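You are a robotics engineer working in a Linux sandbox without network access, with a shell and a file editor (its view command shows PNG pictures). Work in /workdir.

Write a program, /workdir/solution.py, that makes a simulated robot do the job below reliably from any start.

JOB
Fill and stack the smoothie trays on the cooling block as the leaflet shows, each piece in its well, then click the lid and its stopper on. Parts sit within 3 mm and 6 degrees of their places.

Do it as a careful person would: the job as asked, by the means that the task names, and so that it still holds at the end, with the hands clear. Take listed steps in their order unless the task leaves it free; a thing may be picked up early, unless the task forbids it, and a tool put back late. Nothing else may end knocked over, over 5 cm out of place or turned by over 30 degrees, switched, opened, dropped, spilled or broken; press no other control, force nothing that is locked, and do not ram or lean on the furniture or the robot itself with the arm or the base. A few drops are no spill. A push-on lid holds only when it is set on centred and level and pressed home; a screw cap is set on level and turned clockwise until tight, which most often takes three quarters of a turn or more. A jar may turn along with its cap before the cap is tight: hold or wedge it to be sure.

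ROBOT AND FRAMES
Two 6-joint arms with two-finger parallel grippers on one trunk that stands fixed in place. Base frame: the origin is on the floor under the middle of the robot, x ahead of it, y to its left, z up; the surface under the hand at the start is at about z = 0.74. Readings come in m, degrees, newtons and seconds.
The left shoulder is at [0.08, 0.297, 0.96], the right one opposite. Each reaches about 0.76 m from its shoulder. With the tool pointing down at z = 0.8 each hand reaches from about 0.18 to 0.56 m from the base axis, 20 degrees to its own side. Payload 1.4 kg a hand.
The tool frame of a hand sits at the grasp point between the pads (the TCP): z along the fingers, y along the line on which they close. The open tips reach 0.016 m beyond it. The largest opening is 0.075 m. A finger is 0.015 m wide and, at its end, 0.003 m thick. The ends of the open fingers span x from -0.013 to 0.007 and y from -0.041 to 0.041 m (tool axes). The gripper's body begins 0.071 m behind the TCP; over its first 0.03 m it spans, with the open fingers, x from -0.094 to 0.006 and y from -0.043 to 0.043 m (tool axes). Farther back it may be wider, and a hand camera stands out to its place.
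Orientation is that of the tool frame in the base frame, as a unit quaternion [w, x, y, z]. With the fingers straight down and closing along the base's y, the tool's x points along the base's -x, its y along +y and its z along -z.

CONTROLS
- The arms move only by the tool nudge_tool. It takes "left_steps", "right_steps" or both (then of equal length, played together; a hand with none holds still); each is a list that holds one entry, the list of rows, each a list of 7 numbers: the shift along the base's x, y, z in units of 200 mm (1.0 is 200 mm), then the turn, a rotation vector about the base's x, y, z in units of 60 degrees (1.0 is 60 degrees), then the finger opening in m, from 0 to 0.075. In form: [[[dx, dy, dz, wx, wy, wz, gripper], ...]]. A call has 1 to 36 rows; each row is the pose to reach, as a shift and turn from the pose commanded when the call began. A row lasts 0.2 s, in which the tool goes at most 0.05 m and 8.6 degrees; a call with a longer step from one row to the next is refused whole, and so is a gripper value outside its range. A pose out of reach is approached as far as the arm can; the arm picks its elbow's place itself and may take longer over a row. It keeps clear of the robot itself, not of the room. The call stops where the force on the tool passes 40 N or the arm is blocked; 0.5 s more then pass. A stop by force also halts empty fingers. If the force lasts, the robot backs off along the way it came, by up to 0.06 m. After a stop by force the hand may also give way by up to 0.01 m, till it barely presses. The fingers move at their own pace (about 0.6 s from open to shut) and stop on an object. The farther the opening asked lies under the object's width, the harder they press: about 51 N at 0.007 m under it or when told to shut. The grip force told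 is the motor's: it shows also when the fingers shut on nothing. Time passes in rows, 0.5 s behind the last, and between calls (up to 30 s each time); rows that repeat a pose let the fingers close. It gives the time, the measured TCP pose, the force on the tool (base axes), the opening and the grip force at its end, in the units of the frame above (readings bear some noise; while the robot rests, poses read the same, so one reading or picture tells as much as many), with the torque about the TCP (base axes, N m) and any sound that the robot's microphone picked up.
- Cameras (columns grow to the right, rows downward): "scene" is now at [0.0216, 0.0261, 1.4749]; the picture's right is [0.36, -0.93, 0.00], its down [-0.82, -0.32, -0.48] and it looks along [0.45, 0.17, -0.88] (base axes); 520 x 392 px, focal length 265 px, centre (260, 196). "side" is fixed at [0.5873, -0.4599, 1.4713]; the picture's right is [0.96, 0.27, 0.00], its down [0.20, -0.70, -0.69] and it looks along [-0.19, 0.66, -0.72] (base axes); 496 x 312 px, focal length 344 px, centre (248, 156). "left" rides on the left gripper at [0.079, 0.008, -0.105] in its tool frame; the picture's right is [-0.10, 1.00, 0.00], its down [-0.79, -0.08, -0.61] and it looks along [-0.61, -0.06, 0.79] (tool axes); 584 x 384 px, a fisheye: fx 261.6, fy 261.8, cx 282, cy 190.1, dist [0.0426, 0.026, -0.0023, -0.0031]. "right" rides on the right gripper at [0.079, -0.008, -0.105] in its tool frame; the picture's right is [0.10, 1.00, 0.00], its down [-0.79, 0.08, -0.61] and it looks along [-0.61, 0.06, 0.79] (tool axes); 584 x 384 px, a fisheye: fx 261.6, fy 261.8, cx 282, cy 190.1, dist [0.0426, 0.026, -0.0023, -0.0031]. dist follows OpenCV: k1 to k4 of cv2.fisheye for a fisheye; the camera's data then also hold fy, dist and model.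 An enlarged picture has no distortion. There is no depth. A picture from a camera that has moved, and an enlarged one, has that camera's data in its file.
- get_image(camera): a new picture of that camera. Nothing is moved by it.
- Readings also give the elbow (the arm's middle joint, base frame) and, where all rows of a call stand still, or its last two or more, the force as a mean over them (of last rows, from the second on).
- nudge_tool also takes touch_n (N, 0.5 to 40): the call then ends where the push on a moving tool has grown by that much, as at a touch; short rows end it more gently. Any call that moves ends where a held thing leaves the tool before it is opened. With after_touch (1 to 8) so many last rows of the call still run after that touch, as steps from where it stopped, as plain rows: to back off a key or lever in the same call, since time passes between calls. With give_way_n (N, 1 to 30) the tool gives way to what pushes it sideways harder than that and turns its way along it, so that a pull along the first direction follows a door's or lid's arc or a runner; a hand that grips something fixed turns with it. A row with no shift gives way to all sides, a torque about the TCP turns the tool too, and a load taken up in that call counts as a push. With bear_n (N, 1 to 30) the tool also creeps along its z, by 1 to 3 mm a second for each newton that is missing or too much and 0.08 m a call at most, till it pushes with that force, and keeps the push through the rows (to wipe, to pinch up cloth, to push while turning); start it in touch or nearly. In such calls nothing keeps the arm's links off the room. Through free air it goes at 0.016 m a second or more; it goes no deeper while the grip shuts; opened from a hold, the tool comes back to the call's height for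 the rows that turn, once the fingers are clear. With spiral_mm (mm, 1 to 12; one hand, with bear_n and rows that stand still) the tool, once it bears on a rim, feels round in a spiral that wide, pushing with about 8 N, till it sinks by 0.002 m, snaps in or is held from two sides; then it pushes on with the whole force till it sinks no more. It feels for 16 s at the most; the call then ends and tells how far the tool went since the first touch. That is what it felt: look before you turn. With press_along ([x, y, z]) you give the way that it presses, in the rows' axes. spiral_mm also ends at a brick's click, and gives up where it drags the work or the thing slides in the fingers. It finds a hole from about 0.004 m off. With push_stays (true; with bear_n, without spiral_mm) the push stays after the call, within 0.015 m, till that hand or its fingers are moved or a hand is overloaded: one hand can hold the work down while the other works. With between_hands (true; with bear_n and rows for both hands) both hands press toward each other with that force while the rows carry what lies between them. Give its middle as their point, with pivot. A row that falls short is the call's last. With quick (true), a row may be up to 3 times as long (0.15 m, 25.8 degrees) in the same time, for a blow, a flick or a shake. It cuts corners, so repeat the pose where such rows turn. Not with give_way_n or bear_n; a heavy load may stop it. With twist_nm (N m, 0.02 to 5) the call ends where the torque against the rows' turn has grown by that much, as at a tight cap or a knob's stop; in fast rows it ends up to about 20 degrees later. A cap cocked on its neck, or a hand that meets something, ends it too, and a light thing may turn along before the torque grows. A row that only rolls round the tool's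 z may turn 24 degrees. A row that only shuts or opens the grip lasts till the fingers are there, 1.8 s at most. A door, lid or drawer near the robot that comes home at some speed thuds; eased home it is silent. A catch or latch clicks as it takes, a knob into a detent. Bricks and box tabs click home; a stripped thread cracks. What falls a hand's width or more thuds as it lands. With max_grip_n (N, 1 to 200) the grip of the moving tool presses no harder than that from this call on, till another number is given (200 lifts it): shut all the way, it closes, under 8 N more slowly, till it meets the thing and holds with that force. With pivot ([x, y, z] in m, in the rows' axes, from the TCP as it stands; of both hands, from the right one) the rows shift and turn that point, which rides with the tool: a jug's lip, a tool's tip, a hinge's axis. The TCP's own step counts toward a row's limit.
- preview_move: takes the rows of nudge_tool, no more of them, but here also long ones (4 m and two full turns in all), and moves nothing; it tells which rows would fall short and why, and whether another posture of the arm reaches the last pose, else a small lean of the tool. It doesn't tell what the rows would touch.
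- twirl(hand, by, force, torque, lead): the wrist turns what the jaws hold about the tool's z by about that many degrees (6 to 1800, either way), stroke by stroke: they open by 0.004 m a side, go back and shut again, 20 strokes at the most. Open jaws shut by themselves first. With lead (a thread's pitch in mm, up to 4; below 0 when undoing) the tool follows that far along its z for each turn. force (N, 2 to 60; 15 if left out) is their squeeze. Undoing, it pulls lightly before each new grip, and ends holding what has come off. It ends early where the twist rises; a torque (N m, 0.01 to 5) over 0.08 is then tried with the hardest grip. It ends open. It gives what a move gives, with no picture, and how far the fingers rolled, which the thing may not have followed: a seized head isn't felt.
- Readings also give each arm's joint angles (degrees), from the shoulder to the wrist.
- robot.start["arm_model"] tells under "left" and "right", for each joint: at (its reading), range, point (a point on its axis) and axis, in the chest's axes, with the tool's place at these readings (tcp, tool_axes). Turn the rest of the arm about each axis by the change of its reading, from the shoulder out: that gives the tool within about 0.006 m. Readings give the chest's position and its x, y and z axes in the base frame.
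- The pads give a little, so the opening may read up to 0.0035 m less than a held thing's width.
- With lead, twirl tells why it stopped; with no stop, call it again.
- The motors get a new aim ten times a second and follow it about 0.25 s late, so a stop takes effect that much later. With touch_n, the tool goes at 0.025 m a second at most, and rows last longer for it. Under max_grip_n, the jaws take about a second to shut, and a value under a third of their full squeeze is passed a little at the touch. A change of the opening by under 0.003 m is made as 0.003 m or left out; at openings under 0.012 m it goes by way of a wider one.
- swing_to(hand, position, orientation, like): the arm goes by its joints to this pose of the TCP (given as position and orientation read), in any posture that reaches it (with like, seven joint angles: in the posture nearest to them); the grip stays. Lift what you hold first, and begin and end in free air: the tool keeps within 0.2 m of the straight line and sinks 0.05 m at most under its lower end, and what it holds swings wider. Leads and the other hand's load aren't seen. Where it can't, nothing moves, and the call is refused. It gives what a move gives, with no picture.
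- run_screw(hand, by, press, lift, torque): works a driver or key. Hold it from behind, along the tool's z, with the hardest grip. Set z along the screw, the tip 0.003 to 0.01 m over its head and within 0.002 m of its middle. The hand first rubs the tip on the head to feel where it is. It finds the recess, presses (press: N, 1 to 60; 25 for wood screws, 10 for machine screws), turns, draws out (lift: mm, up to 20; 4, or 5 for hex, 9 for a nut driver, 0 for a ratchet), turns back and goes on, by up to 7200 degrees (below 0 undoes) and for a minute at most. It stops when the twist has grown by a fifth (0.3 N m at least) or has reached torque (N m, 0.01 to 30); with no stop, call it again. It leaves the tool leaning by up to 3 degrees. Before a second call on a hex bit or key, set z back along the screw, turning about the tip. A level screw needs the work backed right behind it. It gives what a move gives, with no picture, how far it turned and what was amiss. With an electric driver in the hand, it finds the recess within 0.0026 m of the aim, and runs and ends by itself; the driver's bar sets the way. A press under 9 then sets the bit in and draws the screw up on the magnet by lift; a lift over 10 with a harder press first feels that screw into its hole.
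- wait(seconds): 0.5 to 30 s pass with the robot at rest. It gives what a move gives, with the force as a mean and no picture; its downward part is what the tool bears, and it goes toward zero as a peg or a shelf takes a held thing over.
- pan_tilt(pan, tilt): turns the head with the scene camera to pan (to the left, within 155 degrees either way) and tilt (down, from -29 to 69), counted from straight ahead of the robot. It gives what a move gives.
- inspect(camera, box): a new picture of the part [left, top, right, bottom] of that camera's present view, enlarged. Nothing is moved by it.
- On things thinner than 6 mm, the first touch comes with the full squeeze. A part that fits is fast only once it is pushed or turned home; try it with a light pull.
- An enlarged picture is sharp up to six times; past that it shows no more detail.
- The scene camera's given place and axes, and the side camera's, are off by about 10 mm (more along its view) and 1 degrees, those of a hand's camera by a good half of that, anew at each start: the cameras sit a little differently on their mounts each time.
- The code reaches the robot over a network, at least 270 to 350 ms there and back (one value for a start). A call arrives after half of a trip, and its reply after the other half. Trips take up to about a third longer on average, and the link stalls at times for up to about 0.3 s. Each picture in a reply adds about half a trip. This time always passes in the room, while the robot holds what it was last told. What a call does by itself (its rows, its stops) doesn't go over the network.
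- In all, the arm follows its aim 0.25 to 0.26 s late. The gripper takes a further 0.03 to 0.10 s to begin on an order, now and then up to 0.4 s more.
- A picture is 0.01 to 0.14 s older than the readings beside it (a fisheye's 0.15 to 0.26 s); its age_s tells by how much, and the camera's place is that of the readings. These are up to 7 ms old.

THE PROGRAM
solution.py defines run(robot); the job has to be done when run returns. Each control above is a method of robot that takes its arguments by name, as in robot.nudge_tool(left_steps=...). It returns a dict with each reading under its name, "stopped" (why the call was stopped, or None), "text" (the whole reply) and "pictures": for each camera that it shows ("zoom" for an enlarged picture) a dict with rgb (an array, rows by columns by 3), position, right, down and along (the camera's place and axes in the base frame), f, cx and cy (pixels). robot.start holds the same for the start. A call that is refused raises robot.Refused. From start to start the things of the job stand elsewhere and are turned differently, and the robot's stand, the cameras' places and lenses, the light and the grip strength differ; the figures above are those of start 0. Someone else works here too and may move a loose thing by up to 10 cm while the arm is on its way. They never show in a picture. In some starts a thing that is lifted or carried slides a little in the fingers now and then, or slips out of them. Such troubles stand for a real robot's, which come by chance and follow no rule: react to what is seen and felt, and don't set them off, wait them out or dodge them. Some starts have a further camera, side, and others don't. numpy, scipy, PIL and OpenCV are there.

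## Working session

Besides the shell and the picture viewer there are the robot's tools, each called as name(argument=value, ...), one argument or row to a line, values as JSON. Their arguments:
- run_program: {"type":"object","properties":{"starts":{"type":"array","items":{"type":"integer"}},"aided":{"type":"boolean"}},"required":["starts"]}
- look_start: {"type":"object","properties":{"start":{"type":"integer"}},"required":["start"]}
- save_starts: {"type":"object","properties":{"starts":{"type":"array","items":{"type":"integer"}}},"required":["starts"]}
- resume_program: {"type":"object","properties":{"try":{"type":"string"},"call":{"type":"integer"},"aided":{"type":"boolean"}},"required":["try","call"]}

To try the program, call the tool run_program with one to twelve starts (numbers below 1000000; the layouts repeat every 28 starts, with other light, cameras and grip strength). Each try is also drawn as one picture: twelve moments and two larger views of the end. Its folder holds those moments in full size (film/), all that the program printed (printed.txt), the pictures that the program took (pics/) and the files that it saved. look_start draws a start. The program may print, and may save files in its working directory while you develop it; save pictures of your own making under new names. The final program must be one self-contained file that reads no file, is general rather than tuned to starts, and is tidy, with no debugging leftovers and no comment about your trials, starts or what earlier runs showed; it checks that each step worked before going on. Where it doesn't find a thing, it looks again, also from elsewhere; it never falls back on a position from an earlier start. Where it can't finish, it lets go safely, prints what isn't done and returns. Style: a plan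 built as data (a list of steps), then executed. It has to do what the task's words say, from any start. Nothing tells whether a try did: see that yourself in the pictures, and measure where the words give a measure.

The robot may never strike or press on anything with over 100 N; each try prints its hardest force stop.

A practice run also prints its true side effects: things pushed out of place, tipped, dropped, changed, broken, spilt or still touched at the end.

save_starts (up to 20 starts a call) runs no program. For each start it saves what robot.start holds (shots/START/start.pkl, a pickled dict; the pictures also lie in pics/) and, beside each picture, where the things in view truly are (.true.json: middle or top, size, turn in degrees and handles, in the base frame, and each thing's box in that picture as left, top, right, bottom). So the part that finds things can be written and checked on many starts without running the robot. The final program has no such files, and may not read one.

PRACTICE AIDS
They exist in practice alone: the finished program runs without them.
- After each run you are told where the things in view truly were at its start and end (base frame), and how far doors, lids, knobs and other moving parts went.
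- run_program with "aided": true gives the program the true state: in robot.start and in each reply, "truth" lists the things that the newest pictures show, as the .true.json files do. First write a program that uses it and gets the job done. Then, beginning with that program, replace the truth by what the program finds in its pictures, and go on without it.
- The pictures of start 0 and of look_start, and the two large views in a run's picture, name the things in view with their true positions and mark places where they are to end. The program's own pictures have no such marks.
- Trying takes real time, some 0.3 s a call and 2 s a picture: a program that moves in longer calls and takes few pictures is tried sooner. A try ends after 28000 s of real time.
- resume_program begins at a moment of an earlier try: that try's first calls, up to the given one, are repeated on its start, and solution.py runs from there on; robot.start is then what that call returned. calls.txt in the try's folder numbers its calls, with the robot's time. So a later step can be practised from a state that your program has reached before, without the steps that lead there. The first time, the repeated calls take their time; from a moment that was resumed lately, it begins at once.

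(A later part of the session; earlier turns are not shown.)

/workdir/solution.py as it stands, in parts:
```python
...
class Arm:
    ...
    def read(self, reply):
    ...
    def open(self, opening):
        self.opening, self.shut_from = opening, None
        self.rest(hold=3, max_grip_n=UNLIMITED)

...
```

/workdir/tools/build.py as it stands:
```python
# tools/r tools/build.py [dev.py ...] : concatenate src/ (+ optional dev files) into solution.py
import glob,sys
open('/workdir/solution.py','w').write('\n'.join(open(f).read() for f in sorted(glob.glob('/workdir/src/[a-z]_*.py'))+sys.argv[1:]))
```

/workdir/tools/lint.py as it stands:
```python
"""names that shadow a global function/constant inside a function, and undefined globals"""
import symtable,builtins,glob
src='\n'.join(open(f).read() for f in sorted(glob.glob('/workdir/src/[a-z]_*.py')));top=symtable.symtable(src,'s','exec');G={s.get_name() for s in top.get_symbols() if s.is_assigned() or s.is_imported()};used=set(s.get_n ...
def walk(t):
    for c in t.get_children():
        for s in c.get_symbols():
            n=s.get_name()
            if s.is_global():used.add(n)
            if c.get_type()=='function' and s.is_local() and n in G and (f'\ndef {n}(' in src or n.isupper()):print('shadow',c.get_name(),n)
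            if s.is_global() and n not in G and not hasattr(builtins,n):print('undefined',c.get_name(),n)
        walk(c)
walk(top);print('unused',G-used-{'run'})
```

```bash
cd /workdir; cat src/g_plan.py
```

```text
# ---------------------------------------------------------------- keeping clear and choosing grips

def hand_points(opening):
    """Points on the fingers, palm, camera and wrist, in the tool frame."""
    rails = [[(row[x], side * (opening / 2 + row[y]), row[0]) for row in FINGER]
             for x, y, side in product((1, 2), (3, 4), (1, -1))]
    heights = np.array([0.016, 0.012, 0.007, 0.002, -0.004, -0.01, -0.017, -0.025, -0.034, -0.044, -0.051, -0.058])
    fingers = np.array([[np.interp(-heights, -FINGER[:, 0], column) for column in np.transpose(rail)] for rail in rails])
    fingers = np.concatenate([fingers, (fingers[2:4] + fingers[6:8]) / 2]).transpose(0, 2, 1).reshape(-1, 3)
    palm = list(product(np.linspace(-0.097, 0.01, 6), np.linspace(-0.05, 0.05, 5), [-0.053]))
    wrist = lathe([(0.032, -0.11), (0.035, -0.16), (0.05, -0.2)], 8) - TCP_ASIDE * X
    return np.vstack([fingers, palm, PALM, HAND_CAMERA, wrist, [(0.035, 0, -0.11)]])


class HeightMap:
    """The heights of some solids on the table, widened by several margins."""

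    CELL, CORNER, CELLS = 0.0015, np.array([0.1, -0.55]), (560, 960)
    PENALTIES = {0.0015: 30, 0.003: 2.5, 0.006: 0.8, 0.012: 0.25}

    def __init__(self, solids):
        self.heights = np.full(self.CELLS, TABLE_Z, np.float32)
        for solid in sorted(solids, key=lambda solid: solid[:, 2].max()):
            outline = np.round((solid[:, :2] - self.CORNER) / self.CELL)[:, ::-1].astype(np.int32)
            cv2.fillConvexPoly(self.heights, cv2.convexHull(outline), float(max(solid[:, 2].max(), TABLE_Z)))
        self.widened = []
        for margin in self.PENALTIES:
            cells = round(margin / self.CELL)
            disc = norm(np.mgrid[-cells:cells + 1, -cells:cells + 1], axis=0) < cells - 0.2
            self.widened.append(cv2.dilate(self.heights, disc.astype(np.uint8)).ravel())

    def cells(self, points):
        cells = ((points[..., :2] - self.CORNER) / self.CELL + 0.5).astype(int).clip(0, np.subtract(self.CELLS, 1))
        return cells @ [self.CELLS[1], 1]

    def crowding(self, poses, points):
        """A penalty for each pose that grows as the points come near things."""
        points = transform(poses, points)
        cells = self.cells(points)
        depths = [(heights[cells] - points[..., 2]).max(-1) for heights in self.widened]
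        return sum(penalty * np.clip((depth + 0.002) / 0.003, 0, 1) for penalty, depth in zip(self.PENALTIES.values(), depths))

    def lift_needed(self, poses, points):
        points = transform(poses, points)
        return (self.widened[-1][self.cells(points)] - points[..., 2]).max(-1)


class Terrain(HeightMap):
    """Everything in the room that a hand must keep clear of."""

    def __init__(self, room, without=None):
        solids = [PLATE] + [transform(pose, rectangle(half, 0.011, 0)[0]) for pose, half in room.boards]
        solids += [strip + room.board[:3, 3] for strip in LEAFLET]
        solids += [transform(thing.pose, solid) for thing in room.things if thing is not without for solid in BODIES[thing.kind]]
        super().__init__(solids)
        self.eye, self.relays = room.eye[:3, 3], room.relays

    def free_spots(self, spots, radius):
        """Those of some places that the head sees and around which the table or the board is bare, at that height."""
        cells = self.cells(spots[:, None] + np.vstack([around(0, reach) for reach in np.linspace(0, radius, 4)]))
        low, high = self.heights.ravel()[cells].min(1), self.widened[-1][cells].max(1)
        spots = np.c_[spots[:, :2], high][(high < low + 0.001) & (high < BOARD_Z + 0.001)]
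        rays = spots + np.multiply.outer(np.linspace(0.01, 0.25, 25), self.eye - spots) + around(0, 0.012)[::3, None, None]
        return spots[(self.widened[-1][self.cells(rays)] < rays[..., 2]).all((0, 1))]


Grip = namedtuple("Grip", "width opening force point")
GRIPS = {
    "banana": Grip(0.0302, 0.012, None, 0.0115 * Z),
    "apricot": Grip(0.031, 0.011, 4.0, 0.012 * Z),
    "date": Grip(0.0199, 0.012, None, 0.012 * Z),
    "nut": Grip(0.020, 0.011, 4.0, 0.012 * Z),
    "stopper": Grip(0.014, 0.016, 45, 0.011 * Z),
    "lid": Grip(2 * KNOB_RADIUS, 0.016, 45, 0.0105 * Z),
    **dict.fromkeys(TRAYS, Grip(WALL, 0.019, 45, 0.006 * Z)),
}
LONG_WIDTH, SLANT_WIDTH, FLANGE_WIDTH, OVER_RIDGE = 0.040, 0.0172, 0.022, 0.0025
STEEP, STEEPEST = 43 * DEG, 54 * DEG
LEAN_RANGE = (-26 * DEG, 40 * DEG)
RELAY_COST, CRAMPED_COST, BLOCKED_COST = 5.0, 16.0, 25.0
PRESSED = ("lid", "stopper")
HARD_TO_SEE_ON = {"banana": BOARD_Z, "nut": BOARD_Z, "lid": TABLE_Z}


def upright_lean(held):
    """How far the tool leans, camera side down, when a thing that it holds so is upright."""
    return np.arctan2(-held[:, 2, 0], -held[:, 2, 2])


def holds(thing, aside, over):
    """Ways to hold a thing from above: tool poses in its frame, the widths gripped and how much each is disliked."""
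    kind, width = thing.kind, GRIPS[thing.kind].width
    if kind in TRAYS:
        spots = [(level((along, side * (RIM_HALF[1] - WALL / 2), -0.009)), width, 250 * along ** 2)
                 for side in (1, -1) for along in (-0.06, -0.03, 0, 0.03, 0.06)]
        spots += [(level((side * (RIM_HALF[0] - WALL / 2), along, -0.009), np.pi / 2), width, 0.5 + 250 * along ** 2)
                  for side in (1, -1) for along in (-0.03, 0, 0.03)]
    elif kind in ROUND or kind == "lid":
        rings = {"stopper": [(0.0125, width, 0), (0.002, FLANGE_WIDTH, 4)], "lid": [(0.009, width, 0)]}.get(kind, [(0, width, 0)])
        spots = [(level(height * Z, yaw), *ring) for height, *ring in rings for yaw in np.arange(0, 180, 15) * DEG]
        spots += [(frame(SHAPES[kind].middle, thing.pose[:3, :3].T) @ turn(Z, yaw), FLANGE_WIDTH, 9)
                  for yaw in np.arange(0, 180, 15) * DEG if kind == "stopper" and tilt_of(thing.pose) > TOPPLED / 2]
    else:
        spots = [(np.eye(4), width, 0)] + [(turn(thing.pose[2, :3], yaw * DEG) @ turn(Z, np.pi / 2), LONG_WIDTH, 0.7 + yaw ** 2 / 56)
                                           for yaw in (0, -8, 8, -15, 15, -23, 23)]
        rolls = ((30, 3), (60, 1), (120, 1)) if tilt_of(thing.pose) > TOPPLED / 2 else ((0, 2), (16, 1), (24, 2))
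        spots = spots * (over < 0.004) + [(turn(X, way * roll * DEG), SLANT_WIDTH, dislike) for roll, dislike in rolls for way in (1, -1)]
    skews = np.array([0, -10, 10, -20, 20, -28, 28] if kind in TRAYS else [0, -8, 8] if kind in PIECES else [0]) * DEG
    index, half_turn, skew, lean = np.array(list(product(range(len(spots)), (0, np.pi), skews, np.arange(0, 360, 7.5) * DEG))).T
    places, widths, dislikes = (np.array(column)[index.astype(int)] for column in zip(*spots))
    axes = places @ turn(Z, half_turn)
    taken, held = (axes @ turn(X, angle) @ turn(Y, np.pi - lean) for angle in (skew, skew * (kind not in TRAYS)))
    up = (thing.pose @ taken)[:, 2]
    offset = frame(-GRIPS[kind].point + 0.004 * up[:, :1] * X - np.abs(up[:, 1:2]) * widths[:, None] * 0.3 * Z)
    if kind in PIECES and thing.place[2] > USUAL_TOP["block"] or kind == "stopper" and tilt_of(thing.pose) > TOPPLED:
        over = OVER_RIDGE + over / 2
    offset = offset @ frame(aside * X + over * up[:, :3])
    keep = -up[:, 2] > np.cos(STEEPEST)
    if kind == "stopper":
        keep &= (widths == FLANGE_WIDTH) | (np.abs(upright_lean(held) - 20 * DEG) < 78 * DEG)
    too_high = over + 0.012 * np.abs(up[:, 1]) * (thing.kind in LONG) > 0.009
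    dislikes = dislikes + (skew != 0) * 1.0 + 5 * np.abs(skew) + 5 * (-up[:, 2] < np.cos(STEEP)) + 15 * too_high
    if kind not in SMALL:
        aloft = frame((0.5, 0, 1))
        itself = HeightMap([transform(aloft, solid) for solid in BODIES[kind]])
        dislikes[keep] += itself.crowding(aloft @ (taken @ offset)[keep], hand_points(width + GRIPS[kind].opening))
        keep &= dislikes < BLOCKED_COST
    return (taken @ offset)[keep], (held @ offset)[keep], widths[keep], dislikes[keep]


def pose_costs(arm, terrain, poses, opening):
    """How awkward each tool pose is: its lean, a stretched arm, nearness to limits and to things, and a blocked view."""
    joints = arm.calibration.joints(poses)
    margin = joint_margin(joints)
    costs = np.where(margin > 0, (tilt_of(poses) / (30 * DEG)) ** 2 + 3 * np.exp(-margin.clip(0) / (5 * DEG)), np.inf)
    sight = np.linspace(0.5 * TIPS, arm.calibration.mount[:3, 3], 12)[4:]
    reachable = np.isfinite(costs)
    _, first, back = np.unique(poses[reachable].round(4) + 0.0, axis=0, return_index=True, return_inverse=True)
    crowding = [terrain.crowding(batch, hand_points(opening)) + 0.25 * terrain.crowding(batch, sight)
                for batch in np.array_split(poses[reachable][first], len(first) // 500 + 1)]
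    costs[reachable] += np.concatenate(crowding)[back.ravel()]
    as_read = transform(arm.calibration.base @ forward(joints[reachable]), np.vstack([PALM, HAND_CAMERA]))
    off_plate = (as_read[..., ::2] - [PLATE_EDGE, PLATE_TOP]).max(-1).min(-1)
    costs[reachable] += BLOCKED_COST * ((0.024 - off_plate).clip(0) / 0.016) ** 2
    costs += 0.05 * joints[..., ROLL] ** 2 + 3.5 * np.exp((LOWEST - joints)[..., ELBOW] / (16 * DEG))
    costs += np.exp((joints - HIGHEST)[..., WRIST].clip(max=0) / (10 * DEG))
    return np.where(costs < BLOCKED_COST, costs, np.inf)


def turned_copies(kind, pose):
    """The poses in which a part looks the same."""
    return pose @ turn(Z, np.arange(0, 360, 15 if kind in ROUND else 180) * DEG)


@dataclass(eq=False)
class Grasp:
    """pose: the tool's as it takes the thing; hold: the same in the thing's frame; onward: its cost at the seat, if it is to go there."""
    cost: float
    arm: Arm
    thing: Thing
    pose: np.ndarray
    hold: np.ndarray
    width: float
    onward: float | None
    tries: int = 0

    @property
    def point(self):
        """Where the thing's origin is in the tool frame."""
        return inv(self.hold)[:3, 3]

    @property
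    def opening(self):
        return self.width + GRIPS[self.thing.kind].opening

    @property
    def load(self):
        """Points on the thing in the tool frame, set close along the lower edge of a tray or the lid."""
        points = np.vstack(BODIES[self.thing.kind])
        if self.thing.kind not in SMALL:
            points = np.vstack([points, rectangle(RIM_HALF, 0, points[:, 2].min(), spacing=0.008)[0]])
        return transform(inv(self.hold), points)


def best_hold(shift, arm, terrain, thing, seat, failed, near=None, loyalty=1):
    """The best way for an arm to take a thing: for carrying it to its seat if that can be, else for setting it down."""
    taken, held, widths, costs = holds(thing, *shift)
    poses, onward = thing.pose @ taken, np.full(len(taken), np.inf)
    for width in set(widths):
        rows = widths == width
        costs[rows] += pose_costs(arm, terrain, poses[rows], width + GRIPS[thing.kind].opening)
        rows &= costs < costs.min() + 12
        if rows.any() and seat is not None and not (thing.kind in PIECES and tilt_of(thing.pose) > TOPPLED):
            goals = turned_copies(thing.kind, seat) @ held[rows, None]
            onward[rows] = 1.5 * pose_costs(arm, terrain, goals, width + GRIPS[thing.kind].opening).min(1)
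    relayed = any(norm(place - thing.place) < 0.03 for place, _ in terrain.relays)
    onward += (thing.kind in PRESSED) * (tilt_of(held) / (24 * DEG)) ** 4
    onward += np.select([widths == GRIPS[thing.kind].width, (widths == LONG_WIDTH) & relayed], [0, 8], np.inf)
    for pose in failed:
        shifts, spins = difference(poses, pose)
        costs += 1.5 * (norm(shifts, axis=1) < 0.02) * np.exp(-(norm(spins, axis=1) / (30 * DEG)) ** 2)
    if near is not None:
        shifts, spins = difference(poses, near)
        costs += loyalty * (np.tanh(norm(shifts, axis=1) / 0.1) + np.tanh(norm(spins, axis=1) / (20 * DEG)))
    upright = upright_lean(held)
    relay = RELAY_COST + np.minimum(7 * np.abs(upright - upright.clip(*LEAN_RANGE)) + 12 * np.abs(held[:, 2, 1]), 11)
    passed_on = arm.side == "left" or relayed
    relay += np.inf if thing.kind in TRAYS else 2 * RELAY_COST * (passed_on and tilt_of(thing.pose) < 10 * DEG)
    best = np.argmin(costs + np.minimum(onward, relay))
    return Grasp(costs[best] + min(onward[best], relay[best]), arm, thing, poses[best], held[best], widths[best],
                 onward[best] if onward[best] < relay[best] else None)


def best_grasp(arm, terrain, thing, *terms):
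    """The best grasp by a thing's middle or, where there is no room for that, a little beside or above it."""
    grasps = [best_hold((0, 0), arm, terrain, thing, *terms)]
    if thing.kind in SMALL and grasps[0].cost > CRAMPED_COST:
        shifts = list(product((0, 0.0035, -0.0035), (0, 0.003))) + [(0, 0.006), (0, 0.0085)] * (thing.kind in LONG)
        for shift in shifts[1:]:
            grasps.append(best_hold(shift, arm, terrain, thing, *terms))
            grasps[-1].cost += 1000 * norm(shift)
    return min(grasps, key=lambda grasp: grasp.cost)


def relay_poses(grasp, room):
    """Poses in which a part can be set down for the left arm, upright or nearer to that, else as it lay; and their costs."""
    kind, up, terrain = grasp.thing.kind, grasp.thing.pose[2, :3], Terrain(room)
    size = SHAPES[kind].radius
    ahead, across = np.arange(room.table_edge + 0.06 + size / 2, 0.52, 0.012), np.arange(-0.16, 0.7 if kind in TRAYS else 0.3, 0.012)
    grid = np.array(list(product(ahead, across, [0])))
    spots, costs = [], []
    for radius, cramped in ((0.032, 0), (0.02, 1), (0.01, 3)):
        free = terrain.free_spots(grid, radius + size / 2)
        awkward = sum(((norm((free - ARM_BASES[side])[:, :2], axis=1) - 0.43) / 0.08) ** 2 for side in {"left", grasp.arm.side})
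        awkward = awkward + ((norm((free - ARM_BASES["left"])[:, :2], axis=1) - 0.55).clip(0) / 0.025) ** 2
        awkward = awkward + 1.5 * (np.abs(free[:, 2] - HARD_TO_SEE_ON.get(kind, 0)) < 0.005)
        awkward = awkward + 2 * np.exp((0.12 + size - norm((free - room.top.place)[:, :2], axis=1)) / 0.04)
        for index in np.argsort(awkward):
            if len(spots) < 5 + 2 * cramped and all(norm(free[index] - spot) > 0.03 for spot in spots):
                spots, costs = [*spots, free[index]], [*costs, awkward[index] + cramped]
    leans = [lean * DEG for lean in (0, 15, 30, 42, 60)[:4 if kind in ROUND else 5] if not lean or up[2] < np.cos((lean + 30) * DEG)]
    leans += [np.arccos(up[2])] if up[2] < np.cos(15 * DEG) else []
    index, lean, yaw = np.reshape(list(product(range(len(spots)), leans, np.arange(0, 360, 15) * DEG)), (-1, 3)).T
    poses = turn(Z, yaw) @ turn(unit(np.cross(up, Z)), lean)
    poses[:, :3, 3] = np.reshape(spots, (-1, 3))[index.astype(int)] + drop_of(kind, poses)[:, None] * Z
    facing_the_arm = (unit((poses[:, :3, 3] - ARM_BASES["left"])[:, :2]) * poses[:, :2, 2]).sum(1) ** 2
    no_gain = (lean > 0) & (np.cos(lean) < up[2] + 0.01)
    unsteady = np.minimum((lean / (22 if kind in ROUND else 12) / DEG) ** 2, 6) + lean
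    in_the_way = np.where(terrain.lift_needed(poses, np.vstack(BODIES[kind])) > 0.003, np.inf, 0)
    costs = np.array(costs)[index.astype(int)] + unsteady + 8 * no_gain + 2 * facing_the_arm + in_the_way
    return np.array([*poses, grasp.thing.pose]), np.r_[costs, BLOCKED_COST]


Step = namedtuple("Step", "action part onto well")


def seat_of(step, base):
    """Where a step's part belongs, for the pose of what it goes onto."""
    return well_seat(base, step.well, step.part) if step.well else base @ frame(RISE.get(step.part, KNOB_HEIGHT) * Z)
```

```bash
cd /workdir; cp -r src src_075; tools/r tools/lint.py; tools/r tools/build.py; cp solution.py solution_075.py; wc solution.py; grep -n "open(\|pickle\|truth" solution.py | head; python3 -c "import ast;ast.parse(open('solution.py').read())"; df -h /workdir | tail -1; cat tools/grade.py
```

```text
undefined top self
unused {'SIDE'}
  2186  13515 114368 solution.py
905:    def open(self, opening):
1857:            arm.open(grasp.opening)
1907:        grasp.arm.open(grasp.opening)
2049:                arm.open(arm.shut_from)
/dev/vda        252G   17G   65G  21% /
from lib import *
import re,os
def grade(d,verbose=True):
    C,N=notes(d);M=[(n,k['msg']) for n,k in N if 'msg' in k];seen={};fl={}
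    for c in C:
        T=c[2].get('truth') or []
        for t in T:
            if t['size'][0]>.15 or 'stopper' in t['name']:fl[t['name'].split()[0] if 'lid' not in t['name'] else 'lid']=t
        for tr in TRAYS:
            t=[t for t in T if t['name'].startswith(tr.split()[0])]
            if not t:continue
            P=level(t[0]['centre'],t[0]['yaw']*DEG)
            for wl,kind in FILLINGS[tr].items():
                for p in T:
                    l=transform(inv(P),p['centre'])-[*WELLS[wl],-.001 if kind=='banana' else -.003]
                    if kind in p['name'] and norm(l)<.012:seen[tr,wl]=(norm(l)*1e3,abs((p['yaw']-t[0]['yaw']+90)%180-90)*(kind not in ROUND),min(p['tilt'],180-p['tilt']))
    S=np.array(list(seen.values())).reshape(-1,3);last=[c[2] for c in C if 'time_s' in c[2]][-1]
    ch=['cooling','yellow','green','pink','lid','vent'];rel=' '.join(''.join(f'{v:+.0f}' for v in (np.subtract(fl[b]['centre'],fl[a]['centre'])*1e3-[0,0,z])) for a,b,z in zip(ch,ch[1:],(28,31,31,25,16)) if a in fl and b in fl)
    V={}
    for n,k in N:
        if k.get('who')=='sits':V[tuple((k['seat'][:3,3]/.02).round())]=dif(k['pose'],k['seat'])*[1,1,1,0,0,k['kind'] not in ROUND]
    V=np.array(list(V.values())).reshape(-1,6)
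    print(f"{d} calls {len(C)} t {last['time_s']:.0f} snaps {sum('snap' in str(c[2].get('heard')) for c in C)} thuds {[n for n,c in enumerate(C) if 'thud' in str(c[2].get('heard'))]}"+(f" | true {len(S)} off {np.median(S[:,0]):.1f}/{S[:,0].max():.1f} yaw {S[:,1].max():.0f} tilt {S[:,2].max():.0f} | {rel}" if len(S) else '')+(f" | seen {norm(V[:,:3],axis=1).max():.1f}mm {abs(V[:,5]).max():.1f}deg" if len(V) else ''))
    P=[(n,m[6:]) for n,m in M if m.startswith('PRINT')];D={}
    for n,m in P:
        m=re.sub(r'the (left|right) arm did not get there: (stopped in row \d+ )?|; the commanded pose.*|the | tray| in the| yaw.*|\.\d\b','',m)
        if 'harness' in m or 'All steps' in m:continue
        m=m[:80] if 'Traceback' not in m and 'File' not in m else m[-400:]
        D.setdefault(m,[]).append(n)
    if verbose:
        for m,v in D.items():print('   ',v[0],m,f'x{len(v)}..{v[-1]}' if len(v)>1 else '')
if __name__=='__main__':
    for r in sys.argv[1:]:
        for d in sorted(glob.glob(f'runs/{r}*'),key=lambda s:int(s.split('start')[1])):os.system(f'rm -rf {d}/pics');grade(d[5:])
```

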